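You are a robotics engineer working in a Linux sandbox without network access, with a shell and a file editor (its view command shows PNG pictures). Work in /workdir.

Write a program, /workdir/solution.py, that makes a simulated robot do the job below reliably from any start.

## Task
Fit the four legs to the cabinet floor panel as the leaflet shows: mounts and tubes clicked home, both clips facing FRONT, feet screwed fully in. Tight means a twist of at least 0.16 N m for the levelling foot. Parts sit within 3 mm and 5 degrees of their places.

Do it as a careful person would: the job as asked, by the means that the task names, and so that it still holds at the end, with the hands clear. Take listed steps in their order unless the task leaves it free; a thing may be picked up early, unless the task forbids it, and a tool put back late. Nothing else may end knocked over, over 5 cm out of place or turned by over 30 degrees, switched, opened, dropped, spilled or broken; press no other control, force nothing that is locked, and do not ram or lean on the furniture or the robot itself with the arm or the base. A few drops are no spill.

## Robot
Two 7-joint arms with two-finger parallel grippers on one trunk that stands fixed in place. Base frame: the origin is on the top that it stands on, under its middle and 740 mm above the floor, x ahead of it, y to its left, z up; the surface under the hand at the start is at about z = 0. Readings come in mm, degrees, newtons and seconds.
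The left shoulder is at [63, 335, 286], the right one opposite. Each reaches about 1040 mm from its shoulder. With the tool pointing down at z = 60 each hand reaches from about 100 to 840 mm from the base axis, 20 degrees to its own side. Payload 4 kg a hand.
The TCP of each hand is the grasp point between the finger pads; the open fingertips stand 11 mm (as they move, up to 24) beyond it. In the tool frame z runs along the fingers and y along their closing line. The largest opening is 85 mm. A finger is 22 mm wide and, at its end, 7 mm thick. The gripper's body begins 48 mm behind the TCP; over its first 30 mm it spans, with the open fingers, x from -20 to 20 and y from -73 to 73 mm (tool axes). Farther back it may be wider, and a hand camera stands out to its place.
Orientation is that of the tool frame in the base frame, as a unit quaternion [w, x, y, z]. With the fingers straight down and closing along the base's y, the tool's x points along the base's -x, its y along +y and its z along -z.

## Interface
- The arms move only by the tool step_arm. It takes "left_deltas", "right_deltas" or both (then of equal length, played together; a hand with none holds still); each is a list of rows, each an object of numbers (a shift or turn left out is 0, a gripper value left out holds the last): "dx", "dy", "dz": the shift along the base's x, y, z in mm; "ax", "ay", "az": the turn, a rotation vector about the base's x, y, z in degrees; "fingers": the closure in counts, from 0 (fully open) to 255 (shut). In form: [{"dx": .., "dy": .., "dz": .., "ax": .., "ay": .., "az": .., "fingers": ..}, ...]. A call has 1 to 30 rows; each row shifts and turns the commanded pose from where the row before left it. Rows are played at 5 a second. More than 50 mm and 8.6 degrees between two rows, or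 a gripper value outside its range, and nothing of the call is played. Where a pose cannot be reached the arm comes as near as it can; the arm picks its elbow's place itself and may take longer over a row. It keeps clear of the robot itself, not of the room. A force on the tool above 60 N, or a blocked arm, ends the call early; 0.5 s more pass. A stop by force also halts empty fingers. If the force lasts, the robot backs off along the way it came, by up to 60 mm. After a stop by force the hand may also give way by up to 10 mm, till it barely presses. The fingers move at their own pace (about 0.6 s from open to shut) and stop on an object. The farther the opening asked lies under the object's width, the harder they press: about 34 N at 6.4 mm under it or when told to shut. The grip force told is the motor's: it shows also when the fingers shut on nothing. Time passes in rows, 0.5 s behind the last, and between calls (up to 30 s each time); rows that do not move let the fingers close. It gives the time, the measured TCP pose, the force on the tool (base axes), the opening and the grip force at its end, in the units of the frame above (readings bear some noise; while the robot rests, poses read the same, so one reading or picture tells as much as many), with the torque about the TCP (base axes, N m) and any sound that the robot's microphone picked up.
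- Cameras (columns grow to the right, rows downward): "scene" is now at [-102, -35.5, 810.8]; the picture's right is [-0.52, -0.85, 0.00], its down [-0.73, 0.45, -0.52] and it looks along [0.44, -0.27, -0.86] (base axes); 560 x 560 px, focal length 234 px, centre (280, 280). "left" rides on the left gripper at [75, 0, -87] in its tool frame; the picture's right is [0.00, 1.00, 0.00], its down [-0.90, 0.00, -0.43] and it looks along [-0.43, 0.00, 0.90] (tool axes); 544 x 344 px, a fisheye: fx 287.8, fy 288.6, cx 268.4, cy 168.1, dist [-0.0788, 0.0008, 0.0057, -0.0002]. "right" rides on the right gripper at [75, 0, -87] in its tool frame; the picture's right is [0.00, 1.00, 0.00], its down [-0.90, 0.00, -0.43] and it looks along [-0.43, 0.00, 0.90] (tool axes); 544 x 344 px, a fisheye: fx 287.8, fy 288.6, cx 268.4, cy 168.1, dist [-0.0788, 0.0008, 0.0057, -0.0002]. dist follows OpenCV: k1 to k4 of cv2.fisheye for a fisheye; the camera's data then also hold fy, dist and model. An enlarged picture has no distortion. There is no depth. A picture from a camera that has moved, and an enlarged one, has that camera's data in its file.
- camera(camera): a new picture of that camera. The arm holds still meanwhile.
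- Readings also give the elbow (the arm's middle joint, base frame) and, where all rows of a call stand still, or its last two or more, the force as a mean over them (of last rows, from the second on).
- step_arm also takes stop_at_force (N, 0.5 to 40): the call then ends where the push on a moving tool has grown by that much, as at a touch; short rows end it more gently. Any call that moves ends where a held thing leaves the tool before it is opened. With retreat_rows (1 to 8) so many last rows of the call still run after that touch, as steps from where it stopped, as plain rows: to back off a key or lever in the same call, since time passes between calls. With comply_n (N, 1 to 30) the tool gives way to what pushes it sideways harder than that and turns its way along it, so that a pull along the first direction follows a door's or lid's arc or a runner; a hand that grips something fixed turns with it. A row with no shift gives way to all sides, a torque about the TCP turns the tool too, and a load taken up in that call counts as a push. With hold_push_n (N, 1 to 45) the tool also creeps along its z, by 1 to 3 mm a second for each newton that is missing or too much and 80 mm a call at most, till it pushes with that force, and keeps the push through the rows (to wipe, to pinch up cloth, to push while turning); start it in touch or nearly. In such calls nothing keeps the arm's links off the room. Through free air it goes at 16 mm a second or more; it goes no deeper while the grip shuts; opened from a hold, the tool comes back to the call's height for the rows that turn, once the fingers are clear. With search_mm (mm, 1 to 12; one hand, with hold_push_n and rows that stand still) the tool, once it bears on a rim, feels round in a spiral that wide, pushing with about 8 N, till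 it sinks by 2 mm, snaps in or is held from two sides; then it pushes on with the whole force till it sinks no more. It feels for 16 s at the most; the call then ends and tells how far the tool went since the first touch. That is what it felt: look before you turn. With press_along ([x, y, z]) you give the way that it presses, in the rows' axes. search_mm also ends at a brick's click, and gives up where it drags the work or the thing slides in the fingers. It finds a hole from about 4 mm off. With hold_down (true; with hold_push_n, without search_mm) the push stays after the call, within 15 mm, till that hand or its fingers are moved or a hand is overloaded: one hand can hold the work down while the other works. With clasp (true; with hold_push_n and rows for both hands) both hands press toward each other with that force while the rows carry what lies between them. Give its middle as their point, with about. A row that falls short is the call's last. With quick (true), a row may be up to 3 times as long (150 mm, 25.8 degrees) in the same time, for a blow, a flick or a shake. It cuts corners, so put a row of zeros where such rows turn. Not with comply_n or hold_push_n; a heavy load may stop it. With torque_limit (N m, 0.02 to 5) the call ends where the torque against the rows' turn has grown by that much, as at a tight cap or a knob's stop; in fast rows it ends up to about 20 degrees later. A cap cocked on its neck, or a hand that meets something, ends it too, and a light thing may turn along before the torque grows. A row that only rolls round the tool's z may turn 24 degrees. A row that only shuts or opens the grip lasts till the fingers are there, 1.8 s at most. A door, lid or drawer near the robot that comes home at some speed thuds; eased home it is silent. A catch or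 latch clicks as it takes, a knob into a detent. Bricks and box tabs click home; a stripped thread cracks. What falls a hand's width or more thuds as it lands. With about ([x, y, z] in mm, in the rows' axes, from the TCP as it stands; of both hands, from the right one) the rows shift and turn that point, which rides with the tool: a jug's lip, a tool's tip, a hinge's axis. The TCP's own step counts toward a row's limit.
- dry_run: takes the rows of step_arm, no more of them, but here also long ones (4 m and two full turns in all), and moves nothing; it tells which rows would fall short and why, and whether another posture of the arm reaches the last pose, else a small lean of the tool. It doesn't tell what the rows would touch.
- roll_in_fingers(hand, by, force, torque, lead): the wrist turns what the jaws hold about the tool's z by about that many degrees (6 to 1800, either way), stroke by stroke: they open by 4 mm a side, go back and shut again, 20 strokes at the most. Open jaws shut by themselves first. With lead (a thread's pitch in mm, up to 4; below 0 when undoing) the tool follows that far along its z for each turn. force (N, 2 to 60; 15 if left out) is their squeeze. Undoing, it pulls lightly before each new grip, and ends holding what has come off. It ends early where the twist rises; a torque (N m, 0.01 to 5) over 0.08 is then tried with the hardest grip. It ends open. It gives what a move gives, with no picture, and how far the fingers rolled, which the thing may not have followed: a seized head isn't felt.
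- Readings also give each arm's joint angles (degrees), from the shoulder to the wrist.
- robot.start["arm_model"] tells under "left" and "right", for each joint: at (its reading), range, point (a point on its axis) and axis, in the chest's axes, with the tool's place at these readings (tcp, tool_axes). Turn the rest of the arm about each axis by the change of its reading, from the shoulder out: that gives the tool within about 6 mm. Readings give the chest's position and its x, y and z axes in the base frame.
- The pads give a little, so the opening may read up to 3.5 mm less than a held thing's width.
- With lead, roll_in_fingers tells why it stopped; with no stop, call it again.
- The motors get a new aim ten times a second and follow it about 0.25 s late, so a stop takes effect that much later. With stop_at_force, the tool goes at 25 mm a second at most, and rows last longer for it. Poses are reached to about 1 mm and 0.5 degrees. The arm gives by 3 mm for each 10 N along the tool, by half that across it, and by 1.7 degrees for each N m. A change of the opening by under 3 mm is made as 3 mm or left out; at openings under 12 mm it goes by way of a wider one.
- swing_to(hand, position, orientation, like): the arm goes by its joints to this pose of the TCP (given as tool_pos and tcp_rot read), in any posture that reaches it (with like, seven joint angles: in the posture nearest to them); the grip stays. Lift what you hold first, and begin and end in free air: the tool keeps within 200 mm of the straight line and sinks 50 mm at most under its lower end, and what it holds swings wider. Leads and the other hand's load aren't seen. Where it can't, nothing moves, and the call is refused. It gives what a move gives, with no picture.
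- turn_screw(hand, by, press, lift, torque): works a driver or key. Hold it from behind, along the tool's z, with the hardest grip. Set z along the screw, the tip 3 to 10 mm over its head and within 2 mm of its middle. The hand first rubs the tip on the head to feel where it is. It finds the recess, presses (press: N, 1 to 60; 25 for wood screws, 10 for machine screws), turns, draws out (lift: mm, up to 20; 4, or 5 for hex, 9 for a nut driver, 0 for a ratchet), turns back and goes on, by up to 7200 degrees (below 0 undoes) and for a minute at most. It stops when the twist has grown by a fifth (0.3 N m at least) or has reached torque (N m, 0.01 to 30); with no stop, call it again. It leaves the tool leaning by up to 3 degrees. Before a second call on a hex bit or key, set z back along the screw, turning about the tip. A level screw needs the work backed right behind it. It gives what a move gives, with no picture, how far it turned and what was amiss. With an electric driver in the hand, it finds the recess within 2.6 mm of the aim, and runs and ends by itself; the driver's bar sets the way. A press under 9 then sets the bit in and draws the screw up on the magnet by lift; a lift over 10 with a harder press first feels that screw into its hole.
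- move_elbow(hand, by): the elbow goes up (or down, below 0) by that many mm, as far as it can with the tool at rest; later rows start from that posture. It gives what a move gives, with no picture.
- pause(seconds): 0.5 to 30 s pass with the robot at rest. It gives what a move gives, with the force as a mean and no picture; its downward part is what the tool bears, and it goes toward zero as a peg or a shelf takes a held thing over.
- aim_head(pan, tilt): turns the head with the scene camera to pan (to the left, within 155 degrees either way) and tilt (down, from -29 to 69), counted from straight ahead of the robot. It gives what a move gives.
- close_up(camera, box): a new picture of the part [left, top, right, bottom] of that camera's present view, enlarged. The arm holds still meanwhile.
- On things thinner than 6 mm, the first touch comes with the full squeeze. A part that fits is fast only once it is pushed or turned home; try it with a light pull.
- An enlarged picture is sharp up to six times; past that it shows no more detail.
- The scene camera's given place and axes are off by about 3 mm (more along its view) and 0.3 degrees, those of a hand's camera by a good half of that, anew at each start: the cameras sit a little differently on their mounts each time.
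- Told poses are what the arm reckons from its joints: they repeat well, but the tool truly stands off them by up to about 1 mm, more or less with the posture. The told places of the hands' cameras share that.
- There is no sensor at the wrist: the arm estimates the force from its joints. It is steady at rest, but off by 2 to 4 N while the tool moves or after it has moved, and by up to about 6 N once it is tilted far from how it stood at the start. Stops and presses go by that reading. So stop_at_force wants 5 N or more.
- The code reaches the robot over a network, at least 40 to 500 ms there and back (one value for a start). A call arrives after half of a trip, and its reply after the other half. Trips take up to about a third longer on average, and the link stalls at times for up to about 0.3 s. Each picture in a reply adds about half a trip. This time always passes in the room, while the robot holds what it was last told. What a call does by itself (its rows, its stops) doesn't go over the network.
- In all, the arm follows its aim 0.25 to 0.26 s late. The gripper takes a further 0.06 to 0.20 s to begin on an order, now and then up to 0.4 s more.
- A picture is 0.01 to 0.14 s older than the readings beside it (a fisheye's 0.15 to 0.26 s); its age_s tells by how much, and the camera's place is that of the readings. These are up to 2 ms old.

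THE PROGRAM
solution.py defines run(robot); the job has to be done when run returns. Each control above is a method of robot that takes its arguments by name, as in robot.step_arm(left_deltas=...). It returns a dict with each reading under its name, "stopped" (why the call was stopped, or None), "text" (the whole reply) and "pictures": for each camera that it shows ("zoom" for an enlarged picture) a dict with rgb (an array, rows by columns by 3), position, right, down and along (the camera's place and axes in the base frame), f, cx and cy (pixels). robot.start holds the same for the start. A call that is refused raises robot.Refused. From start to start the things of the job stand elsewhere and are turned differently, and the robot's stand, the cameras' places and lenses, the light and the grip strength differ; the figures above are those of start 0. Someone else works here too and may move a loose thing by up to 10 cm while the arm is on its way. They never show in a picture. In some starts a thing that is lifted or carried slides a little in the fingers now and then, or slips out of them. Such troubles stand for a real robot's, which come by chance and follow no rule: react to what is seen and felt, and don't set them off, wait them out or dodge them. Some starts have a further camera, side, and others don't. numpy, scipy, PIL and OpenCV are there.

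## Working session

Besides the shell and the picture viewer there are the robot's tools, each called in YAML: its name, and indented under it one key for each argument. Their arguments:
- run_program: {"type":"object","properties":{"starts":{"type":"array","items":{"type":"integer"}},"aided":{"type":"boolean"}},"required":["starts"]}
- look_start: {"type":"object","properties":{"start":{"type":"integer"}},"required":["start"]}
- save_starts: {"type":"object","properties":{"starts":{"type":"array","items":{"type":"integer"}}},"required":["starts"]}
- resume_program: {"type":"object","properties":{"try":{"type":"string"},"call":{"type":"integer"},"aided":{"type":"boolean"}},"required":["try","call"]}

Start 0 reads:
clock: 0.0
left_tool_pos: [542.1, -33.3, 287.7]
left_tcp_rot: [0.0, 0.0, 1.0, 0.0]
left_ft_force: [0.0, 0.0, 0.0]
left_torque: [0.0, 0.0, 0.0]
left_width: 85.1
left_finger_force: 0.3
left_joint angles: [32.7, 44.1, -11.4, 45.2, 7.9, 91.3, 139.3]
left_elbow: [309.1, 177.0, 589.0]
right_tool_pos: [427.5, -619.2, 331.1]
right_tcp_rot: [0.0, 0.0, 1.0, 0.0]
right_ft_force: [0.0, 0.0, 0.0]
right_torque: [0.0, 0.0, 0.0]
right_width: 85.1
right_finger_force: 0.0
right_joint angles: [-22.7, 22.2, 24.3, 75.7, -9.0, 84.0, -133.7]
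right_elbow: [207.0, -397.9, 674.0]
chest position: [-0.1, -0.0, 285.7]
chest axes: [[1.0, 0.0, 0.0], [0.0, 1.0, 0.0], [0.0, 0.0, 1.0]]
head pan, tilt: [-31.5, 58.8]
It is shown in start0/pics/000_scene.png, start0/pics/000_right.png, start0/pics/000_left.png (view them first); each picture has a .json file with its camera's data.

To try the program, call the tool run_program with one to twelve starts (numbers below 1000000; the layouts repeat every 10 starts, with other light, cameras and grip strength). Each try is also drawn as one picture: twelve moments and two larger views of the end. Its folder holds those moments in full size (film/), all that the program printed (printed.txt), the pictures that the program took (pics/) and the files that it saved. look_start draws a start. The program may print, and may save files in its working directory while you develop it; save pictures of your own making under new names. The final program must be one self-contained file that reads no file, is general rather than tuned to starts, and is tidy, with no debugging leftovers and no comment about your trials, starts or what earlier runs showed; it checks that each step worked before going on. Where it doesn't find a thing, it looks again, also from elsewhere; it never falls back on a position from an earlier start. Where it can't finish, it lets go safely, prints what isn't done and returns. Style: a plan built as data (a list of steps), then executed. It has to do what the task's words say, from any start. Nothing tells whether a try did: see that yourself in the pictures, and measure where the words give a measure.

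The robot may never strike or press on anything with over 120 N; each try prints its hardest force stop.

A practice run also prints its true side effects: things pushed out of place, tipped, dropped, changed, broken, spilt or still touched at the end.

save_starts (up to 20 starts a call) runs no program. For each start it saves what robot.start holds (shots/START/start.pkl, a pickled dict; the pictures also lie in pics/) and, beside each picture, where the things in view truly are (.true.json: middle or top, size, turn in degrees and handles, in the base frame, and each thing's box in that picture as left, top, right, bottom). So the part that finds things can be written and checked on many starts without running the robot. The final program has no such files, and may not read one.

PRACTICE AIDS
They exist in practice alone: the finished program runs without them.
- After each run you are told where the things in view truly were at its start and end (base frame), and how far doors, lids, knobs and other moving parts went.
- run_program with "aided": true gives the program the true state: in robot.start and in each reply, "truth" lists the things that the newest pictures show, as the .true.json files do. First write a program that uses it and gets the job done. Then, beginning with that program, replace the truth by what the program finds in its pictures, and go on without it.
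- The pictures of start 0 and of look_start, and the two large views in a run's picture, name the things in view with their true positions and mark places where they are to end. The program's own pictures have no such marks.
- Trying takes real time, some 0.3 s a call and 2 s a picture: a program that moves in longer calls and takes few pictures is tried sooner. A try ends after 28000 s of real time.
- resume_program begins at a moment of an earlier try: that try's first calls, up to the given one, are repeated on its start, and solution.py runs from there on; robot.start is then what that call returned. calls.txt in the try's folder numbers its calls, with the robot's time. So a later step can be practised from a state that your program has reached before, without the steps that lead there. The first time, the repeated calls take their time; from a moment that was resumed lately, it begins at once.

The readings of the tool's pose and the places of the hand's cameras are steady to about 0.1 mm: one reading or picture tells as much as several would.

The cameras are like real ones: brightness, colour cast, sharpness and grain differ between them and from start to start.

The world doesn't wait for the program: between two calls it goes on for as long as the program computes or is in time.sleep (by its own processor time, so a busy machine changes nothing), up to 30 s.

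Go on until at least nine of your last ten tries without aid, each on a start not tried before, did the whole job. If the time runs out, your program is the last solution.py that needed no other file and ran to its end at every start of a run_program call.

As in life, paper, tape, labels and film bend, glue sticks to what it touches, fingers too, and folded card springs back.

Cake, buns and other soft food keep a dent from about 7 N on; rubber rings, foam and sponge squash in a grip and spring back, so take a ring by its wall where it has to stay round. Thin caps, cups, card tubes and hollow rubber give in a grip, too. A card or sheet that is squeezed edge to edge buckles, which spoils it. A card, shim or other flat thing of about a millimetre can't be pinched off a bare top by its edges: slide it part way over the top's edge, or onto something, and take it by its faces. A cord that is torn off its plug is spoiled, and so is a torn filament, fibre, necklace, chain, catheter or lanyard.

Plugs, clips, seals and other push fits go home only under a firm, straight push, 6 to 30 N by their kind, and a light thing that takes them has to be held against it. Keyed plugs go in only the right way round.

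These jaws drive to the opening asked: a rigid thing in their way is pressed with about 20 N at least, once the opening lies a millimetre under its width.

```bash
cd /workdir; ls -laR . | head -50; cat start0/pics/*.json; nproc; free -g; python3 -V; pip list 2>/dev/null
```

```text
.:
total 16
drwxr-xr-x  4 agent agent 4096 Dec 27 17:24 .
drwxr-xr-x 22 root  root  4096 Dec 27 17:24 ..
drwxr-xr-x  2 agent agent 4096 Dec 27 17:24 pics
drwxr-xr-x  3 agent agent 4096 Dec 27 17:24 start0

./pics:
total 8
drwxr-xr-x 2 agent agent 4096 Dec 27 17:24 .
drwxr-xr-x 4 agent agent 4096 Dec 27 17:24 ..

./start0:
total 12
drwxr-xr-x 3 agent agent 4096 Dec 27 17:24 .
drwxr-xr-x 4 agent agent 4096 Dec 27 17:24 ..
drwxr-xr-x 2 agent agent 4096 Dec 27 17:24 pics

./start0/pics:
total 1128
drwxr-xr-x 2 agent agent   4096 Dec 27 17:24 .
drwxr-xr-x 3 agent agent   4096 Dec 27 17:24 ..
-rw-r--r-- 1 agent agent    270 Jan  1  1970 000_left.json
-rw-r--r-- 1 agent agent 289237 Jan  1  1970 000_left.png
-rw-r--r-- 1 agent agent    270 Jan  1  1970 000_right.json
-rw-r--r-- 1 agent agent 279087 Jan  1  1970 000_right.png
-rw-r--r-- 1 agent agent    197 Jan  1  1970 000_scene.json
-rw-r--r-- 1 agent agent 558689 Jan  1  1970 000_scene.png
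{"position": [467.5, -33.6, 374.6], "right": [0.0013, 1.0, 0.0004], "down": [0.9022, -0.0014, 0.4315], "along": [0.4315, -0.0003, -0.9022], "f": 287.8, "cx": 268.4, "cy": 168.1, "fy": 288.6, "dist": [-0.0788, 0.0008, 0.0057, -0.0002], "model": "fisheye", "age_s": 0.187}{"position": [353.8, -618.3, 418.4], "right": [0.0011, 1.0, 0.0013], "down": [0.9021, -0.0015, 0.4317], "along": [0.4317, 0.0007, -0.9021], "f": 287.8, "cx": 268.4, "cy": 168.1, "fy": 288.6, "dist": [-0.0788, 0.0008, 0.0057, -0.0002], "model": "fisheye", "age_s": 0.206}{"position": [-102.0, -35.5, 810.8], "right": [-0.5223, -0.8528, 0.0], "down": [-0.7297, 0.4469, -0.5176], "along": [0.4414, -0.2703, -0.8556], "f": 234.5, "cx": 280.0, "cy": 280.0, "age_s": 0.048}2
               total        used        free      shared  buff/cache   available
Mem:               3           0           3           0           0           3
Swap:              0           0           0
Python 3.13.15
```

View /workdir/start0/pics/000_scene.png

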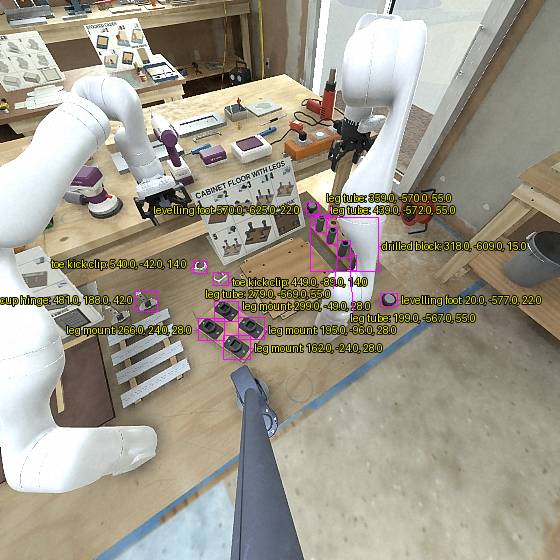

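View /workdir/start0/pics/000_right.png

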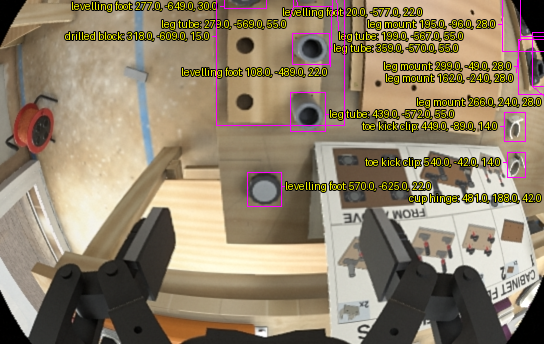

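View /workdir/start0/pics/000_left.png

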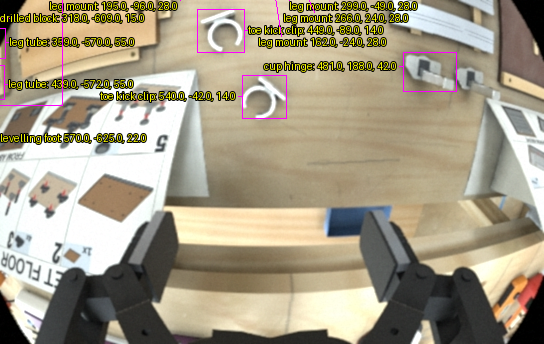

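save_starts:
  starts: [0,1,2,3,4,5,6,7,8,9]

```text
shots/0: start.pkl, pics/000_scene.true.json, pics/000_right.true.json, pics/000_left.true.json
shots/1: start.pkl, pics/000_scene.true.json, pics/000_right.true.json, pics/000_left.true.json, pics/000_side.true.json
shots/2: start.pkl, pics/000_scene.true.json, pics/000_right.true.json, pics/000_left.true.json, pics/000_side.true.json
shots/3: start.pkl, pics/000_scene.true.json, pics/000_right.true.json, pics/000_left.true.json, pics/000_side.true.json
shots/4: start.pkl, pics/000_scene.true.json, pics/000_right.true.json, pics/000_left.true.json
shots/5: start.pkl, pics/000_scene.true.json, pics/000_right.true.json, pics/000_left.true.json
shots/6: start.pkl, pics/000_scene.true.json, pics/000_right.true.json, pics/000_left.true.json, pics/000_side.true.json
shots/7: start.pkl, pics/000_scene.true.json, pics/000_right.true.json, pics/000_left.true.json
shots/8: start.pkl, pics/000_scene.true.json, pics/000_right.true.json, pics/000_left.true.json, pics/000_side.true.json
shots/9: start.pkl, pics/000_scene.true.json, pics/000_right.true.json, pics/000_left.true.json, pics/000_side.true.json
```

look_start:
  start: 1

```text
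clock: 0.0
left_tool_pos: [372.5, -52.4, 251.7]
left_tcp_rot: [0.0, 0.0, 1.0, 0.0]
left_ft_force: [0.0, 0.0, 0.0]
left_torque: [0.0, 0.0, 0.0]
left_width: 85.0
left_finger_force: 0.1
left_joint angles: [53.0, 27.6, 3.7, 80.5, -1.8, 72.0, 130.9]
left_elbow: [181.8, 178.0, 659.0]
right_tool_pos: [481.0, -510.6, 268.5]
right_tcp_rot: [-0.002, -0.001, 1.0, -0.001]
right_ft_force: [0.0, 0.0, 0.0]
right_torque: [0.0, 0.0, 0.0]
right_width: 85.0
right_finger_force: 0.0
right_joint angles: [4.4, 25.4, 42.1, 86.8, -17.2, 74.6, -140.4]
right_elbow: [245.0, -323.1, 664.0]
chest position: [-0.1, -0.1, 285.8]
chest axes: [[1.0, 0.0004, 0.0], [-0.0004, 1.0, 0.0], [0.0, 0.0, 1.0]]
head pan, tilt: [-24.4, 58.4]
pictures: runs/002_start1/pics/000_scene.png, runs/002_start1/pics/000_right.png, runs/002_start1/pics/000_left.png, runs/002_start1/pics/000_side.png
```

```bash
cd /workdir; ls -R shots/0 shots/1 runs; cat shots/0/pics/000_scene.true.json; echo; cat shots/0/pics/000_right.true.json; python3 -c "
import pickle
s=pickle.load(open('shots/0/start.pkl','rb'))
for k,v in s.items():
    if k=='pictures':
        for c,p in v.items(): print(c,{a:(b if a!='rgb' else b.shape) for a,b in p.items()})
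    else: print(k,repr(v))
"
```

```text
runs:
002_start1

runs/002_start1:
pics

runs/002_start1/pics:
000_left.json
000_left.png
000_right.json
000_right.png
000_scene.json
000_scene.png
000_side.json
000_side.png

shots/0:
pics
start.pkl

shots/0/pics:
000_left.json
000_left.png
000_left.true.json
000_right.json
000_right.png
000_right.true.json
000_scene.json
000_scene.png
000_scene.true.json

shots/1:
pics
start.pkl

shots/1/pics:
000_left.json
000_left.png
000_left.true.json
000_right.json
000_right.png
000_right.true.json
000_scene.json
000_scene.png
000_scene.true.json
000_side.json
000_side.png
000_side.true.json
{"time_s": 0.0, "things": [{"name": "toe kick clip", "centre": [449.0, -89.0, 14.0], "size": [42.0, 46.0, 28.0], "yaw": -73.0, "tilt": 0, "foot_top_z": [0.0, 28.0], "box": [213, 272, 228, 285]}, {"name": "toe kick clip", "centre": [540.0, -42.0, 14.0], "size": [42.0, 46.0, 28.0], "yaw": -130.0, "tilt": 0, "foot_top_z": [0.0, 28.0], "box": [193, 261, 207, 273]}, {"name": "leg mount", "centre": [299.0, -49.0, 28.0], "size": [84.0, 48.0, 40.0], "yaw": 25.0, "tilt": 0, "foot_top_z": [8.0, 48.0], "box": [214, 301, 238, 321]}, {"name": "leg tube", "centre": [439.0, -572.0, 55.0], "size": [34.0, 34.0, 90.0], "yaw": -91.0, "tilt": 0, "foot_top_z": [10.0, 100.0], "box": [315, 215, 326, 232]}, {"name": "levelling foot", "centre": [570.0, -625.0, 22.0], "size": [52.0, 52.0, 44.0], "yaw": -86.0, "tilt": 0, "foot_top_z": [0.0, 45.0], "box": [306, 202, 318, 214]}, {"name": "leg mount", "centre": [266.0, 24.0, 28.0], "size": [84.0, 48.0, 40.0], "yaw": 25.0, "tilt": 0, "foot_top_z": [8.0, 48.0], "box": [198, 318, 224, 340]}, {"name": "leg tube", "centre": [359.0, -570.0, 55.0], "size": [34.0, 34.0, 90.0], "yaw": -91.0, "tilt": 0, "foot_top_z": [10.0, 100.0], "box": [326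, 227, 337, 244]}, {"name": "levelling foot", "centre": [20.0, -577.0, 22.0], "size": [52.0, 52.0, 44.0], "yaw": 55.0, "tilt": 0, "foot_top_z": [0.0, 45.0], "box": [381, 293, 397, 306]}, {"name": "leg mount", "centre": [195.0, -96.0, 28.0], "size": [84.0, 48.0, 40.0], "yaw": 25.0, "tilt": 0, "foot_top_z": [8.0, 48.0], "box": [238, 317, 264, 339]}, {"name": "leg tube", "centre": [279.0, -569.0, 55.0], "size": [34.0, 34.0, 90.0], "yaw": -91.0, "tilt": 0, "foot_top_z": [10.0, 100.0], "box": [337, 240, 350, 257]}, {"name": "levelling foot", "centre": [277.0, -649.0, 30.0], "size": [52.0, 52.0, 44.0], "yaw": -91.0, "tilt": 0, "foot_top_z": [8.0, 53.0]}, {"name": "leg mount", "centre": [162.0, -24.0, 28.0], "size": [84.0, 48.0, 40.0], "yaw": 25.0, "tilt": 0, "foot_top_z": [8.0, 48.0], "box": [223, 335, 250, 359]}, {"name": "leg tube", "centre": [199.0, -567.0, 55.0], "size": [34.0, 34.0, 90.0], "yaw": -91.0, "tilt": 0, "foot_top_z": [10.0, 100.0], "box": [350, 255, 356, 270]}, {"name": "levelling foot", "centre": [108.0, -489.0, 22.0], "size": [52.0, 52.0, 44.0], "yaw": -23.0, "tilt": 0, "foot_top_z": [0.0, 45.0]}, {"name": "drilled block", "centre": [318.0, -609.0, 15.0], "size": [128.0, 300.0, 30.0], "yaw": -91.0, "tilt": 0, "foot_top_z": [0.0, 30.0], "box": [310, 217, 378, 271]}, {"name": "cup hinge", "centre": [481.0, 188.0, 42.0], "size": [64.0, 36.0, 83.0], "yaw": -93.0, "tilt": 0, "foot_top_z": [0.0, 84.0], "box": [135, 291, 157, 311]}]}
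{"time_s": 0.0, "things": [{"name": "toe kick clip", "centre": [449.0, -89.0, 14.0], "size": [42.0, 46.0, 28.0], "yaw": -73.0, "tilt": 0, "foot_top_z": [0.0, 28.0], "box": [504, 112, 525, 141]}, {"name": "toe kick clip", "centre": [540.0, -42.0, 14.0], "size": [42.0, 46.0, 28.0], "yaw": -130.0, "tilt": 0, "foot_top_z": [0.0, 28.0], "box": [507, 152, 525, 177]}, {"name": "leg mount", "centre": [299.0, -49.0, 28.0], "size": [84.0, 48.0, 40.0], "yaw": 25.0, "tilt": 0, "foot_top_z": [8.0, 48.0], "box": [518, 39, 550, 94]}, {"name": "leg tube", "centre": [439.0, -572.0, 55.0], "size": [34.0, 34.0, 90.0], "yaw": -91.0, "tilt": 0, "foot_top_z": [10.0, 100.0], "box": [290, 92, 325, 131]}, {"name": "levelling foot", "centre": [570.0, -625.0, 22.0], "size": [52.0, 52.0, 44.0], "yaw": -86.0, "tilt": 0, "foot_top_z": [0.0, 45.0], "box": [247, 172, 281, 206]}, {"name": "leg mount", "centre": [266.0, 24.0, 28.0], "size": [84.0, 48.0, 40.0], "yaw": 25.0, "tilt": 0, "foot_top_z": [8.0, 48.0], "box": [532, 32, 558, 86]}, {"name": "leg tube", "centre": [359.0, -570.0, 55.0], "size": [34.0, 34.0, 90.0], "yaw": -91.0, "tilt": 0, "foot_top_z": [10.0, 100.0], "box": [292, 33, 329, 64]}, {"name": "levelling foot", "centre": [20.0, -577.0, 22.0], "size": [52.0, 52.0, 44.0], "yaw": 55.0, "tilt": 0, "foot_top_z": [0.0, 45.0], "box": [282, -130, 312, -121]}, {"name": "leg mount", "centre": [195.0, -96.0, 28.0], "size": [84.0, 48.0, 40.0], "yaw": 25.0, "tilt": 0, "foot_top_z": [8.0, 48.0], "box": [502, -16, 546, 51]}, {"name": "leg tube", "centre": [279.0, -569.0, 55.0], "size": [34.0, 34.0, 90.0], "yaw": -91.0, "tilt": 0, "foot_top_z": [10.0, 100.0], "box": [293, -31, 332, 6]}, {"name": "levelling foot", "centre": [277.0, -649.0, 30.0], "size": [52.0, 52.0, 44.0], "yaw": -91.0, "tilt": 0, "foot_top_z":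 [8.0, 53.0], "box": [224, -29, 266, 8]}, {"name": "leg mount", "centre": [162.0, -24.0, 28.0], "size": [84.0, 48.0, 40.0], "yaw": 25.0, "tilt": 0, "foot_top_z": [8.0, 48.0], "box": [520, -10, 545, 36]}, {"name": "leg tube", "centre": [199.0, -567.0, 55.0], "size": [34.0, 34.0, 90.0], "yaw": -91.0, "tilt": 0, "foot_top_z": [10.0, 100.0], "box": [292, -84, 334, -43]}, {"name": "levelling foot", "centre": [108.0, -489.0, 22.0], "size": [52.0, 52.0, 44.0], "yaw": -23.0, "tilt": 0, "foot_top_z": [0.0, 45.0], "box": [334, -110, 383, -75]}, {"name": "drilled block", "centre": [318.0, -609.0, 15.0], "size": [128.0, 300.0, 30.0], "yaw": -91.0, "tilt": 0, "foot_top_z": [0.0, 30.0], "box": [216, -72, 344, 125]}, {"name": "cup hinge", "centre": [481.0, 188.0, 42.0], "size": [64.0, 36.0, 83.0], "yaw": -93.0, "tilt": 0, "foot_top_z": [0.0, 84.0], "box": [550, 139, 566, 162]}]}stopped None
text 'clock: 0.0\nleft_tool_pos: [542.1, -33.3, 287.7]\nleft_tcp_rot: [0.0, 0.0, 1.0, 0.0]\nleft_ft_force: [0.0, 0.0, 0.0]\nleft_torque: [0.0, 0.0, 0.0]\nleft_width: 85.1\nleft_finger_force: 0.3\nleft_joint angles: [32.7, 44.1, -11.4, 45.2, 7.9, 91.3, 139.3]\nleft_elbow: [309.1, 177.0, 589.0]\nright_tool_pos: [427.5, -619.2, 331.1]\nright_tcp_rot: [0.0, 0.0, 1.0, 0.0]\nright_ft_force: [0.0, 0.0, 0.0]\nright_torque: [0.0, 0.0, 0.0]\nright_width: 85.1\nright_finger_force: 0.0\nright_joint angles: [-22.7, 22.2, 24.3, 75.7, -9.0, 84.0, -133.7]\nright_elbow: [207.0, -397.9, 674.0]\nchest position: [-0.1, -0.0, 285.7]\nchest axes: [[1.0, 0.0, 0.0], [0.0, 1.0, 0.0], [0.0, 0.0, 1.0]]\nhead pan, tilt: [-31.5, 58.8]'
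clock 0.0
left_tool_pos [542.1, -33.3, 287.7]
left_tcp_rot [0.0, 0.0, 1.0, 0.0]
left_ft_force [0.0, 0.0, 0.0]
left_torque [0.0, 0.0, 0.0]
left_width 85.1
left_finger_force 0.3
left_joint angles [32.7, 44.1, -11.4, 45.2, 7.9, 91.3, 139.3]
left_elbow [309.1, 177.0, 589.0]
right_tool_pos [427.5, -619.2, 331.1]
right_tcp_rot [0.0, 0.0, 1.0, 0.0]
right_ft_force [0.0, 0.0, 0.0]
right_torque [0.0, 0.0, 0.0]
right_width 85.1
right_finger_force 0.0
right_joint angles [-22.7, 22.2, 24.3, 75.7, -9.0, 84.0, -133.7]
right_elbow [207.0, -397.9, 674.0]
chest position [-0.1, -0.0, 285.7]
chest axes [[1.0, 0.0, 0.0], [0.0, 1.0, 0.0], [0.0, 0.0, 1.0]]
head pan, tilt [-31.5, 58.8]
scene {'position': array([-102. ,  -35.5,  810.8]), 'right': array([-0.5223, -0.8528,  0.    ]), 'down': array([-0.7297,  0.4469, -0.5176]), 'along': array([ 0.4414, -0.2703, -0.8556]), 'f': 234.5, 'cx': 280.0, 'cy': 280.0, 'age_s': 0.048, 'rgb': (560, 560, 3)}
right {'position': array([ 353.8, -618.3,  418.4]), 'right': array([0.0011, 1.    , 0.0013]), 'down': array([ 0.9021, -0.0015,  0.4317]), 'along': array([ 4.317e-01,  7.000e-04, -9.021e-01]), 'f': 287.8, 'cx': 268.4, 'cy': 168.1, 'fy': 288.6, 'dist': array([-0.0788,  0.0008,  0.0057, -0.0002]), 'model': 'fisheye', 'age_s': 0.206, 'rgb': (344, 544, 3)}
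left {'position': array([467.5, -33.6, 374.6]), 'right': array([1.3e-03, 1.0e+00, 4.0e-04]), 'down': array([ 0.9022, -0.0014,  0.4315]), 'along': array([ 4.315e-01, -3.000e-04, -9.022e-01]), 'f': 287.8, 'cx': 268.4, 'cy': 168.1, 'fy': 288.6, 'dist': array([-0.0788,  0.0008,  0.0057, -0.0002]), 'model': 'fisheye', 'age_s': 0.187, 'rgb': (344, 544, 3)}
arm_model {'left': {'at': [32.67, 44.07, -11.43, 45.16, 7.92, 91.31, 139.29], 'range': [[-175.0, 175.0], [-126.0, 126.0], [-175.0, 175.0], [2.0, 145.0], [-175.0, 175.0], [-117.0, 117.0], [-175.0, 175.0]], 'point': [[60.0, 330.0, -128.3], [62.9, 334.5, 0.0], [189.5, 260.9, 151.2], [308.5, 177.1, 303.2], [462.3, 36.3, 308.9], [542.4, -32.9, 311.4], [542.3, -33.1, 143.9]], 'axis': [[0.0, 0.0, -1.0], [0.5398, 0.8418, 0.0], [0.5855, -0.3755, 0.7185], [0.649, 0.7482, -0.1379], [0.7573, -0.6527, 0.0232], [0.6528, 0.7575, -0.0002], [0.0001, -0.0003, -1.0]], 'slides': [False, False, False, False, False, False, False], 'tcp': [542.3, -33.2, 1.9], 'tool_axes': [[-1.0, 0.0007, -0.0001], [0.0007, 1.0, -0.0003], [0.0001, -0.0003, -1.0]]}, 'right': {'at': [-22.7, 22.23, 24.29, 75.66, -9.03, 84.0, -133.7], 'range': [[-175.0, 175.0], [-126.0, 126.0], [-175.0, 175.0], [2.0, 145.0], [-175.0, 175.0], [-117.0, 117.0], [-175.0, 175.0]], 'point': [[60.0, -330.0, -128.3], [57.9, -335.0, 0.0], [128.9, -371.5, 194.8], [206.8, -397.8, 388.5], [354.4, -543.3, 365.7], [427.3, -619.4, 354.6], [427.4, -619.2, 187.1]], 'axis': [[0.0, 0.0, 1.0], [0.3859, 0.9226, 0.0], [-0.349, 0.146, -0.9257], [0.703, 0.6939, -0.1556], [-0.6868, 0.7193, 0.1048], [0.7233, 0.6906, 0.0005], [-0.0001, -0.0006, 1.0]], 'slides': [False, False, False, False, False, False, False], 'tcp': [427.4, -619.1, 45.1], 'tool_axes': [[-1.0, 0.0005, -0.0001], [0.0005, 1.0, 0.0006], [0.0001, 0.0006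, -1.0]]}}
```

View /workdir/runs/002_start1/pics/000_scene.png

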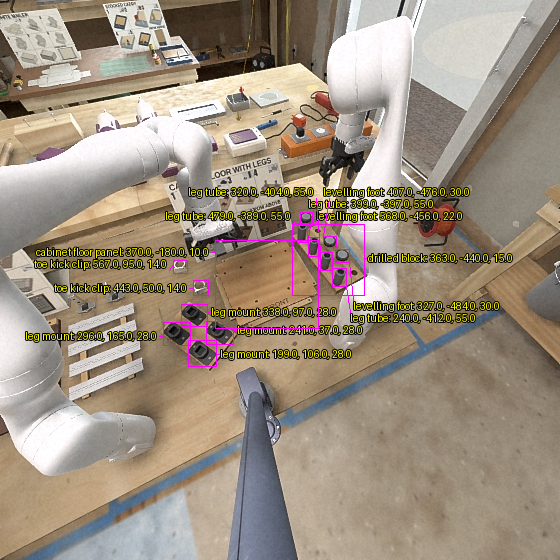

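View /workdir/runs/002_start1/pics/000_side.png

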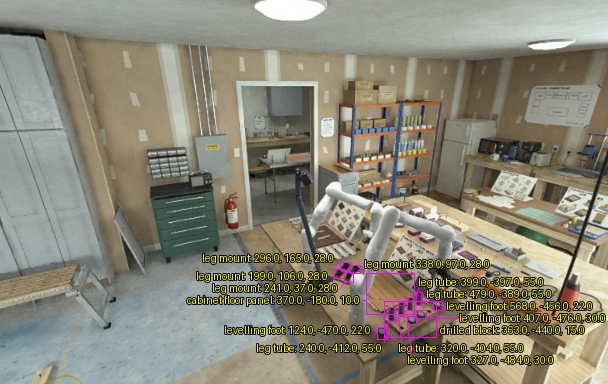

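```bash
cd /workdir; python3 -c "
import json,glob,pickle
for s in range(10):
    st=pickle.load(open(f'shots/{s}/start.pkl','rb'))
    print('== ',s, st['left_tool_pos'],st['right_tool_pos'],st['head pan, tilt'],st['chest position'], st['pictures']['scene']['f'],st['pictures']['left']['f'])
    seen={}
    for f in glob.glob(f'shots/{s}/pics/*.true.json'):
        for t in json.load(open(f))['things']:
            seen[(t['name'],tuple(t['centre']))]=t
    for k in sorted(seen):
        t=seen[k]; print('  ',{a:b for a,b in t.items() if a not in('box',)}.values().__repr__()[12:-1])
"
python3 -c "
from PIL import Image
W=Image.new('RGB',(560*3,560*2))
for i in range(6): W.paste(Image.open(f'shots/{i}/pics/000_scene.png'),(560*(i%3),560*(i//3)))
W.save('pics/m0.png')
W=Image.new('RGB',(560*2,560*2))
for i in range(4): W.paste(Image.open(f'shots/{i+6}/pics/000_scene.png'),(560*(i%2),560*(i//2)))
W.save('pics/m1.png')
"
```

```text
==  0 [542.1, -33.3, 287.7] [427.5, -619.2, 331.1] [-31.5, 58.8] [-0.1, -0.0, 285.7] 234.5 287.8
   ['cup hinge', [481.0, 188.0, 42.0], [64.0, 36.0, 83.0], -93.0, 0, [0.0, 84.0]]
   ['drilled block', [318.0, -609.0, 15.0], [128.0, 300.0, 30.0], -91.0, 0, [0.0, 30.0]]
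   ['leg mount', [162.0, -24.0, 28.0], [84.0, 48.0, 40.0], 25.0, 0, [8.0, 48.0]]
   ['leg mount', [195.0, -96.0, 28.0], [84.0, 48.0, 40.0], 25.0, 0, [8.0, 48.0]]
   ['leg mount', [266.0, 24.0, 28.0], [84.0, 48.0, 40.0], 25.0, 0, [8.0, 48.0]]
   ['leg mount', [299.0, -49.0, 28.0], [84.0, 48.0, 40.0], 25.0, 0, [8.0, 48.0]]
   ['leg tube', [199.0, -567.0, 55.0], [34.0, 34.0, 90.0], -91.0, 0, [10.0, 100.0]]
   ['leg tube', [279.0, -569.0, 55.0], [34.0, 34.0, 90.0], -91.0, 0, [10.0, 100.0]]
   ['leg tube', [359.0, -570.0, 55.0], [34.0, 34.0, 90.0], -91.0, 0, [10.0, 100.0]]
   ['leg tube', [439.0, -572.0, 55.0], [34.0, 34.0, 90.0], -91.0, 0, [10.0, 100.0]]
   ['levelling foot', [20.0, -577.0, 22.0], [52.0, 52.0, 44.0], 55.0, 0, [0.0, 45.0]]
   ['levelling foot', [108.0, -489.0, 22.0], [52.0, 52.0, 44.0], -23.0, 0, [0.0, 45.0]]
   ['levelling foot', [277.0, -649.0, 30.0], [52.0, 52.0, 44.0], -91.0, 0, [8.0, 53.0]]
   ['levelling foot', [570.0, -625.0, 22.0], [52.0, 52.0, 44.0], -86.0, 0, [0.0, 45.0]]
   ['toe kick clip', [449.0, -89.0, 14.0], [42.0, 46.0, 28.0], -73.0, 0, [0.0, 28.0]]
   ['toe kick clip', [540.0, -42.0, 14.0], [42.0, 46.0, 28.0], -130.0, 0, [0.0, 28.0]]
==  1 [372.5, -52.4, 251.7] [481.0, -510.6, 268.5] [-24.4, 58.4] [-0.1, -0.1, 285.8] 249.6 287.8
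   ['cabinet floor panel', [370.0, -180.0, 10.0], [300.0, 270.0, 19.0], -90.0, 0, [0.0, 19.0]]
   ['drilled block', [363.0, -440.0, 15.0], [128.0, 300.0, 30.0], -85.0, 0, [0.0, 30.0]]
   ['leg mount', [199.0, 106.0, 28.0], [84.0, 48.0, 40.0], 32.0, 0, [8.0, 48.0]]
   ['leg mount', [241.0, 37.0, 28.0], [84.0, 48.0, 40.0], 32.0, 0, [8.0, 48.0]]
   ['leg mount', [296.0, 165.0, 28.0], [84.0, 48.0, 40.0], 32.0, 0, [8.0, 48.0]]
   ['leg mount', [338.0, 97.0, 28.0], [84.0, 48.0, 40.0], 32.0, 0, [8.0, 48.0]]
   ['leg tube', [240.0, -412.0, 55.0], [34.0, 34.0, 90.0], -85.0, 0, [10.0, 100.0]]
   ['leg tube', [320.0, -404.0, 55.0], [34.0, 34.0, 90.0], -85.0, 0, [10.0, 100.0]]
   ['leg tube', [399.0, -397.0, 55.0], [34.0, 34.0, 90.0], -85.0, 0, [10.0, 100.0]]
   ['leg tube', [479.0, -389.0, 55.0], [34.0, 34.0, 90.0], -85.0, 0, [10.0, 100.0]]
   ['levelling foot', [124.0, -470.0, 22.0], [52.0, 52.0, 44.0], 44.0, 0, [0.0, 45.0]]
   ['levelling foot', [327.0, -484.0, 30.0], [52.0, 52.0, 44.0], -85.0, 0, [8.0, 53.0]]
   ['levelling foot', [407.0, -476.0, 30.0], [52.0, 52.0, 44.0], -85.0, 0, [8.0, 53.0]]
   ['levelling foot', [568.0, -456.0, 22.0], [52.0, 52.0, 44.0], 107.0, 0, [0.0, 45.0]]
   ['toe kick clip', [443.0, 50.0, 14.0], [42.0, 46.0, 28.0], -88.0, 0, [0.0, 28.0]]
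   ['toe kick clip', [567.0, 95.0, 14.0], [42.0, 46.0, 28.0], -99.0, 0, [0.0, 28.0]]
==  2 [539.7, -62.7, 305.0] [430.7, -616.7, 246.5] [-13.1, 59.5] [-0.0, -0.0, 285.5] 213.1 287.8
   ['cabinet floor panel', [370.0, -80.0, 10.0], [300.0, 270.0, 19.0], -90.0, 0, [0.0, 19.0]]
   ['leaflet', [642.0, -33.0, 133.0], [420.0, 193.0, 265.0], -91.0, 0, [0.0, 265.0]]
   ['leg mount', [262.0, 178.0, 28.0], [84.0, 48.0, 40.0], -2.0, 0, [8.0, 48.0]]
   ['leg mount', [265.0, 258.0, 28.0], [84.0, 48.0, 40.0], -2.0, 0, [8.0, 48.0]]
   ['leg mount', [376.0, 174.0, 28.0], [84.0, 48.0, 40.0], -2.0, 0, [8.0, 48.0]]
   ['leg mount', [379.0, 254.0, 28.0], [84.0, 48.0, 40.0], -2.0, 0, [8.0, 48.0]]
   ['leg tube', [218.0, -300.0, 55.0], [34.0, 34.0, 90.0], -96.0, 0, [10.0, 100.0]]
   ['leg tube', [297.0, -308.0, 55.0], [34.0, 34.0, 90.0], -96.0, 0, [10.0, 100.0]]
   ['leg tube', [377.0, -316.0, 55.0], [34.0, 34.0, 90.0], -96.0, 0, [10.0, 100.0]]
   ['leg tube', [456.0, -325.0, 55.0], [34.0, 34.0, 90.0], -96.0, 0, [10.0, 100.0]]
   ['levelling foot', [209.0, -379.0, 30.0], [52.0, 52.0, 44.0], -96.0, 0, [8.0, 53.0]]
   ['levelling foot', [289.0, -387.0, 30.0], [52.0, 52.0, 44.0], -96.0, 0, [8.0, 53.0]]
   ['levelling foot', [368.0, -396.0, 30.0], [52.0, 52.0, 44.0], -96.0, 0, [8.0, 53.0]]
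   ['levelling foot', [589.0, -360.0, 22.0], [52.0, 52.0, 44.0], 108.0, 0, [0.0, 45.0]]
   ['toe kick clip', [474.0, 140.0, 14.0], [42.0, 46.0, 28.0], -79.0, 0, [0.0, 28.0]]
   ['toe kick clip', [538.0, 238.0, 14.0], [42.0, 46.0, 28.0], -77.0, 0, [0.0, 28.0]]
==  3 [375.9, -16.7, 271.3] [449.9, -591.3, 283.9] [-28.3, 59.7] [0.1, 0.1, 285.8] 289.9 287.8
   ['drilled block', [320.0, -486.0, 15.0], [128.0, 300.0, 30.0], -88.0, 0, [0.0, 30.0]]
   ['drilled board', [195.0, 49.0, 10.0], [136.0, 216.0, 19.0], -76.0, 0, [0.0, 19.0]]
   ['leg mount', [129.0, 73.0, 28.0], [84.0, 48.0, 40.0], 14.0, 0, [8.0, 48.0]]
   ['leg mount', [149.0, -4.0, 28.0], [84.0, 48.0, 40.0], 14.0, 0, [8.0, 48.0]]
   ['leg mount', [240.0, 102.0, 28.0], [84.0, 48.0, 40.0], 14.0, 0, [8.0, 48.0]]
   ['leg mount', [260.0, 24.0, 28.0], [84.0, 48.0, 40.0], 14.0, 0, [8.0, 48.0]]
   ['leg tube', [199.0, -450.0, 55.0], [34.0, 34.0, 90.0], -88.0, 0, [10.0, 100.0]]
   ['leg tube', [279.0, -448.0, 55.0], [34.0, 34.0, 90.0], -88.0, 0, [10.0, 100.0]]
   ['leg tube', [359.0, -445.0, 55.0], [34.0, 34.0, 90.0], -88.0, 0, [10.0, 100.0]]
   ['leg tube', [439.0, -442.0, 55.0], [34.0, 34.0, 90.0], -88.0, 0, [10.0, 100.0]]
   ['levelling foot', [99.0, -525.0, 22.0], [52.0, 52.0, 44.0], 123.0, 0, [0.0, 45.0]]
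   ['levelling foot', [118.0, -430.0, 22.0], [52.0, 52.0, 44.0], 83.0, 0, [0.0, 45.0]]
   ['levelling foot', [425.0, -565.0, 22.0], [52.0, 52.0, 44.0], -26.0, 0, [0.0, 45.0]]
   ['levelling foot', [571.0, -541.0, 22.0], [52.0, 52.0, 44.0], 175.0, 0, [0.0, 45.0]]
   ['toe kick clip', [368.0, 25.0, 14.0], [42.0, 46.0, 28.0], -92.0, 0, [0.0, 28.0]]
   ['toe kick clip', [479.0, 79.0, 14.0], [42.0, 46.0, 28.0], -83.0, 0, [0.0, 28.0]]
==  4 [376.3, -3.4, 345.3] [168.5, -662.3, 323.9] [-47.9, 65.7] [-0.1, 0.1, 285.9] 215.5 287.8
   ['cup hinge', [431.0, 138.0, 42.0], [64.0, 36.0, 83.0], -93.0, 0, [0.0, 84.0]]
   ['drilled block', [287.0, -655.0, 15.0], [128.0, 300.0, 30.0], -93.0, 0, [0.0, 30.0]]
   ['leg mount', [168.0, -57.0, 28.0], [84.0, 48.0, 40.0], 4.0, 0, [8.0, 48.0]]
   ['leg mount', [174.0, -137.0, 28.0], [84.0, 48.0, 40.0], 4.0, 0, [8.0, 48.0]]
   ['leg mount', [282.0, -49.0, 28.0], [84.0, 48.0, 40.0], 4.0, 0, [8.0, 48.0]]
   ['leg mount', [288.0, -129.0, 28.0], [84.0, 48.0, 40.0], 4.0, 0, [8.0, 48.0]]
   ['leg tube', [169.0, -608.0, 55.0], [34.0, 34.0, 90.0], -93.0, 0, [10.0, 100.0]]
   ['leg tube', [249.0, -613.0, 55.0], [34.0, 34.0, 90.0], -93.0, 0, [10.0, 100.0]]
   ['leg tube', [329.0, -617.0, 55.0], [34.0, 34.0, 90.0], -93.0, 0, [10.0, 100.0]]
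   ['leg tube', [409.0, -622.0, 55.0], [34.0, 34.0, 90.0], -93.0, 0, [10.0, 100.0]]
   ['levelling foot', [-1.0, -607.0, 22.0], [52.0, 52.0, 44.0], 75.0, 0, [0.0, 45.0]]
   ['levelling foot', [18.0, -439.0, 22.0], [52.0, 52.0, 44.0], -1.0, 0, [0.0, 45.0]]
   ['levelling foot', [91.0, -638.0, 22.0], [52.0, 52.0, 44.0], -178.0, 0, [0.0, 45.0]]
   ['levelling foot', [404.0, -702.0, 30.0], [52.0, 52.0, 44.0], -93.0, 0, [8.0, 53.0]]
   ['toe kick clip', [382.0, -143.0, 14.0], [42.0, 46.0, 28.0], -96.0, 0, [0.0, 28.0]]
   ['toe kick clip', [482.0, -86.0, 14.0], [42.0, 46.0, 28.0], -99.0, 0, [0.0, 28.0]]
==  5 [374.4, -35.7, 259.0] [468.3, -587.5, 264.6] [-19.5, 63.0] [-0.1, 0.1, 285.6] 209.0 287.8
   ['cabinet floor panel', [320.0, -130.0, 10.0], [300.0, 270.0, 19.0], -90.0, 0, [0.0, 19.0]]
   ['leaflet', [604.0, -130.0, 133.0], [420.0, 193.0, 265.0], -90.0, 0, [0.0, 265.0]]
   ['leg mount', [114.0, 167.0, 28.0], [84.0, 48.0, 40.0], 1.0, 0, [8.0, 48.0]]
   ['leg mount', [115.0, 87.0, 28.0], [84.0, 48.0, 40.0], 1.0, 0, [8.0, 48.0]]
   ['leg mount', [228.0, 168.0, 28.0], [84.0, 48.0, 40.0], 1.0, 0, [8.0, 48.0]]
   ['leg mount', [229.0, 88.0, 28.0], [84.0, 48.0, 40.0], 1.0, 0, [8.0, 48.0]]
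   ['leg tube', [213.0, -355.0, 55.0], [34.0, 34.0, 90.0], -91.0, 0, [10.0, 100.0]]
   ['leg tube', [293.0, -356.0, 55.0], [34.0, 34.0, 90.0], -91.0, 0, [10.0, 100.0]]
   ['leg tube', [373.0, -358.0, 55.0], [34.0, 34.0, 90.0], -91.0, 0, [10.0, 100.0]]
   ['leg tube', [453.0, -359.0, 55.0], [34.0, 34.0, 90.0], -91.0, 0, [10.0, 100.0]]
   ['levelling foot', [74.0, -455.0, 22.0], [52.0, 52.0, 44.0], 129.0, 0, [0.0, 45.0]]
   ['levelling foot', [138.0, -186.0, 22.0], [52.0, 52.0, 44.0], 87.0, 0, [0.0, 45.0]]
   ['levelling foot', [373.0, -480.0, 22.0], [52.0, 52.0, 44.0], -106.0, 1, [0.0, 45.0]]
   ['levelling foot', [575.0, -415.0, 22.0], [52.0, 52.0, 44.0], 121.0, 0, [0.0, 45.0]]
   ['toe kick clip', [383.0, 143.0, 14.0], [42.0, 46.0, 28.0], -86.0, 0, [0.0, 28.0]]
   ['toe kick clip', [456.0, 72.0, 14.0], [42.0, 46.0, 28.0], -113.0, 0, [0.0, 28.0]]
==  6 [450.9, -90.0, 280.3] [449.5, -512.1, 290.5] [-19.3, 60.6] [0.1, -0.1, 285.8] 236.5 287.8
   ['drilled block', [377.0, -435.0, 15.0], [128.0, 300.0, 30.0], -88.0, 0, [0.0, 30.0]]
   ['leaflet', [650.0, -187.0, 133.0], [420.0, 193.0, 265.0], -90.0, 0, [0.0, 265.0]]
   ['leg mount', [223.0, 141.0, 28.0], [84.0, 48.0, 40.0], 19.0, 0, [8.0, 48.0]]
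   ['leg mount', [249.0, 65.0, 28.0], [84.0, 48.0, 40.0], 19.0, 0, [8.0, 48.0]]
   ['leg mount', [331.0, 178.0, 28.0], [84.0, 48.0, 40.0], 19.0, 0, [8.0, 48.0]]
   ['leg mount', [357.0, 103.0, 28.0], [84.0, 48.0, 40.0], 19.0, 0, [8.0, 48.0]]
   ['leg tube', [255.0, -399.0, 55.0], [34.0, 34.0, 90.0], -88.0, 0, [10.0, 100.0]]
   ['leg tube', [335.0, -396.0, 55.0], [34.0, 34.0, 90.0], -88.0, 0, [10.0, 100.0]]
   ['leg tube', [415.0, -393.0, 55.0], [34.0, 34.0, 90.0], -88.0, 0, [10.0, 100.0]]
   ['leg tube', [495.0, -390.0, 55.0], [34.0, 34.0, 90.0], -88.0, 0, [10.0, 100.0]]
   ['levelling foot', [77.0, -453.0, 22.0], [52.0, 52.0, 44.0], 134.0, 0, [0.0, 45.0]]
   ['levelling foot', [338.0, -476.0, 30.0], [52.0, 52.0, 44.0], -88.0, 0, [8.0, 53.0]]
   ['levelling foot', [418.0, -473.0, 30.0], [52.0, 52.0, 44.0], -88.0, 0, [8.0, 53.0]]
   ['levelling foot', [548.0, -471.0, 22.0], [52.0, 52.0, 44.0], 100.0, 0, [0.0, 45.0]]
   ['toe kick clip', [469.0, 60.0, 14.0], [42.0, 46.0, 28.0], -80.0, 0, [0.0, 28.0]]
   ['toe kick clip', [498.0, 155.0, 14.0], [42.0, 46.0, 28.0], -118.0, 0, [0.0, 28.0]]
==  7 [372.4, -53.7, 283.9] [452.7, -561.0, 250.1] [-37.4, 58.6] [0.0, -0.2, 285.9] 290.7 287.8
   ['drilled block', [327.0, -589.0, 15.0], [128.0, 300.0, 30.0], -93.0, 0, [0.0, 30.0]]
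   ['drilled board', [286.0, -47.0, 10.0], [136.0, 216.0, 19.0], -88.0, 0, [0.0, 19.0]]
   ['leg mount', [228.0, -10.0, 28.0], [84.0, 48.0, 40.0], 2.0, 0, [8.0, 48.0]]
   ['leg mount', [231.0, -90.0, 28.0], [84.0, 48.0, 40.0], 2.0, 0, [8.0, 48.0]]
   ['leg mount', [342.0, -5.0, 28.0], [84.0, 48.0, 40.0], 2.0, 0, [8.0, 48.0]]
   ['leg mount', [345.0, -85.0, 28.0], [84.0, 48.0, 40.0], 2.0, 0, [8.0, 48.0]]
   ['leg tube', [209.0, -543.0, 55.0], [34.0, 34.0, 90.0], -93.0, 0, [10.0, 100.0]]
   ['leg tube', [289.0, -547.0, 55.0], [34.0, 34.0, 90.0], -93.0, 0, [10.0, 100.0]]
   ['leg tube', [369.0, -551.0, 55.0], [34.0, 34.0, 90.0], -93.0, 0, [10.0, 100.0]]
   ['leg tube', [449.0, -555.0, 55.0], [34.0, 34.0, 90.0], -93.0, 0, [10.0, 100.0]]
   ['levelling foot', [58.0, -569.0, 22.0], [52.0, 52.0, 44.0], -65.0, 0, [0.0, 45.0]]
   ['levelling foot', [79.0, -463.0, 22.0], [52.0, 52.0, 44.0], 180.0, 0, [0.0, 45.0]]
   ['levelling foot', [119.0, -655.0, 22.0], [52.0, 52.0, 44.0], -158.0, 0, [0.0, 45.0]]
   ['levelling foot', [556.0, -594.0, 22.0], [52.0, 52.0, 44.0], -124.0, 0, [0.0, 45.0]]
   ['toe kick clip', [452.0, -99.0, 14.0], [42.0, 46.0, 28.0], -72.0, 0, [0.0, 28.0]]
   ['toe kick clip', [459.0, -4.0, 14.0], [42.0, 46.0, 28.0], -116.0, 0, [0.0, 28.0]]
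==  8 [538.5, -72.8, 315.7] [442.0, -608.8, 251.0] [-16.7, 59.8] [0.1, -0.0, 285.6] 221.1 287.8
   ['drilled block', [370.0, -442.0, 15.0], [128.0, 300.0, 30.0], -90.0, 0, [0.0, 30.0]]
   ['leaflet', [654.0, -180.0, 133.0], [420.0, 193.0, 265.0], -90.0, 0, [0.0, 265.0]]
   ['leg mount', [192.0, 147.0, 28.0], [84.0, 48.0, 40.0], 4.0, 0, [8.0, 48.0]]
   ['leg mount', [198.0, 67.0, 28.0], [84.0, 48.0, 40.0], 4.0, 0, [8.0, 48.0]]
   ['leg mount', [306.0, 155.0, 28.0], [84.0, 48.0, 40.0], 4.0, 0, [8.0, 48.0]]
   ['leg mount', [312.0, 75.0, 28.0], [84.0, 48.0, 40.0], 4.0, 0, [8.0, 48.0]]
   ['leg tube', [250.0, -401.0, 55.0], [34.0, 34.0, 90.0], -90.0, 0, [10.0, 100.0]]
   ['leg tube', [330.0, -402.0, 55.0], [34.0, 34.0, 90.0], -90.0, 0, [10.0, 100.0]]
   ['leg tube', [410.0, -402.0, 55.0], [34.0, 34.0, 90.0], -90.0, 0, [10.0, 100.0]]
   ['leg tube', [490.0, -402.0, 55.0], [34.0, 34.0, 90.0], -90.0, 0, [10.0, 100.0]]
   ['levelling foot', [168.0, -418.0, 22.0], [52.0, 52.0, 44.0], -164.0, 0, [0.0, 45.0]]
   ['levelling foot', [330.0, -482.0, 30.0], [52.0, 52.0, 44.0], -90.0, 0, [8.0, 53.0]]
   ['levelling foot', [410.0, -482.0, 30.0], [52.0, 52.0, 44.0], -90.0, 0, [8.0, 53.0]]
   ['levelling foot', [580.0, -506.0, 22.0], [52.0, 52.0, 44.0], 127.0, 0, [0.0, 45.0]]
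   ['toe kick clip', [433.0, 50.0, 14.0], [42.0, 46.0, 28.0], -98.0, 0, [0.0, 28.0]]
   ['toe kick clip', [592.0, 126.0, 14.0], [42.0, 46.0, 28.0], -73.0, 0, [0.0, 28.0]]
==  9 [375.6, -13.0, 345.9] [209.0, -781.5, 254.3] [-45.3, 58.6] [0.1, -0.0, 285.7] 283.5 287.8
   ['cup hinge', [431.0, 38.0, 42.0], [64.0, 36.0, 83.0], -93.0, 0, [0.0, 84.0]]
   ['drilled block', [270.0, -742.0, 15.0], [128.0, 300.0, 30.0], -90.0, 0, [0.0, 30.0]]
   ['leg mount', [125.0, -225.0, 28.0], [84.0, 48.0, 40.0], -6.0, 0, [8.0, 48.0]]
   ['leg mount', [133.0, -146.0, 28.0], [84.0, 48.0, 40.0], -6.0, 0, [8.0, 48.0]]
   ['leg mount', [238.0, -237.0, 28.0], [84.0, 48.0, 40.0], -6.0, 0, [8.0, 48.0]]
   ['leg mount', [246.0, -157.0, 28.0], [84.0, 48.0, 40.0], -6.0, 0, [8.0, 48.0]]
   ['leg tube', [150.0, -702.0, 55.0], [34.0, 34.0, 90.0], -90.0, 0, [10.0, 100.0]]
   ['leg tube', [230.0, -702.0, 55.0], [34.0, 34.0, 90.0], -90.0, 0, [10.0, 100.0]]
   ['leg tube', [310.0, -702.0, 55.0], [34.0, 34.0, 90.0], -90.0, 0, [10.0, 100.0]]
   ['leg tube', [390.0, -702.0, 55.0], [34.0, 34.0, 90.0], -90.0, 0, [10.0, 100.0]]
   ['levelling foot', [-3.0, -640.0, 22.0], [52.0, 52.0, 44.0], -100.0, 0, [0.0, 45.0]]
   ['levelling foot', [31.0, -772.0, 22.0], [52.0, 52.0, 44.0], 102.0, 0, [0.0, 45.0]]
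   ['levelling foot', [71.0, -468.0, 22.0], [52.0, 52.0, 44.0], -124.0, 0, [0.0, 45.0]]
   ['levelling foot', [495.0, -775.0, 22.0], [52.0, 52.0, 44.0], -43.0, 0, [0.0, 45.0]]
   ['toe kick clip', [398.0, -269.0, 14.0], [42.0, 46.0, 28.0], -96.0, 0, [0.0, 28.0]]
   ['toe kick clip', [464.0, -186.0, 14.0], [42.0, 46.0, 28.0], -77.0, 0, [0.0, 28.0]]
```

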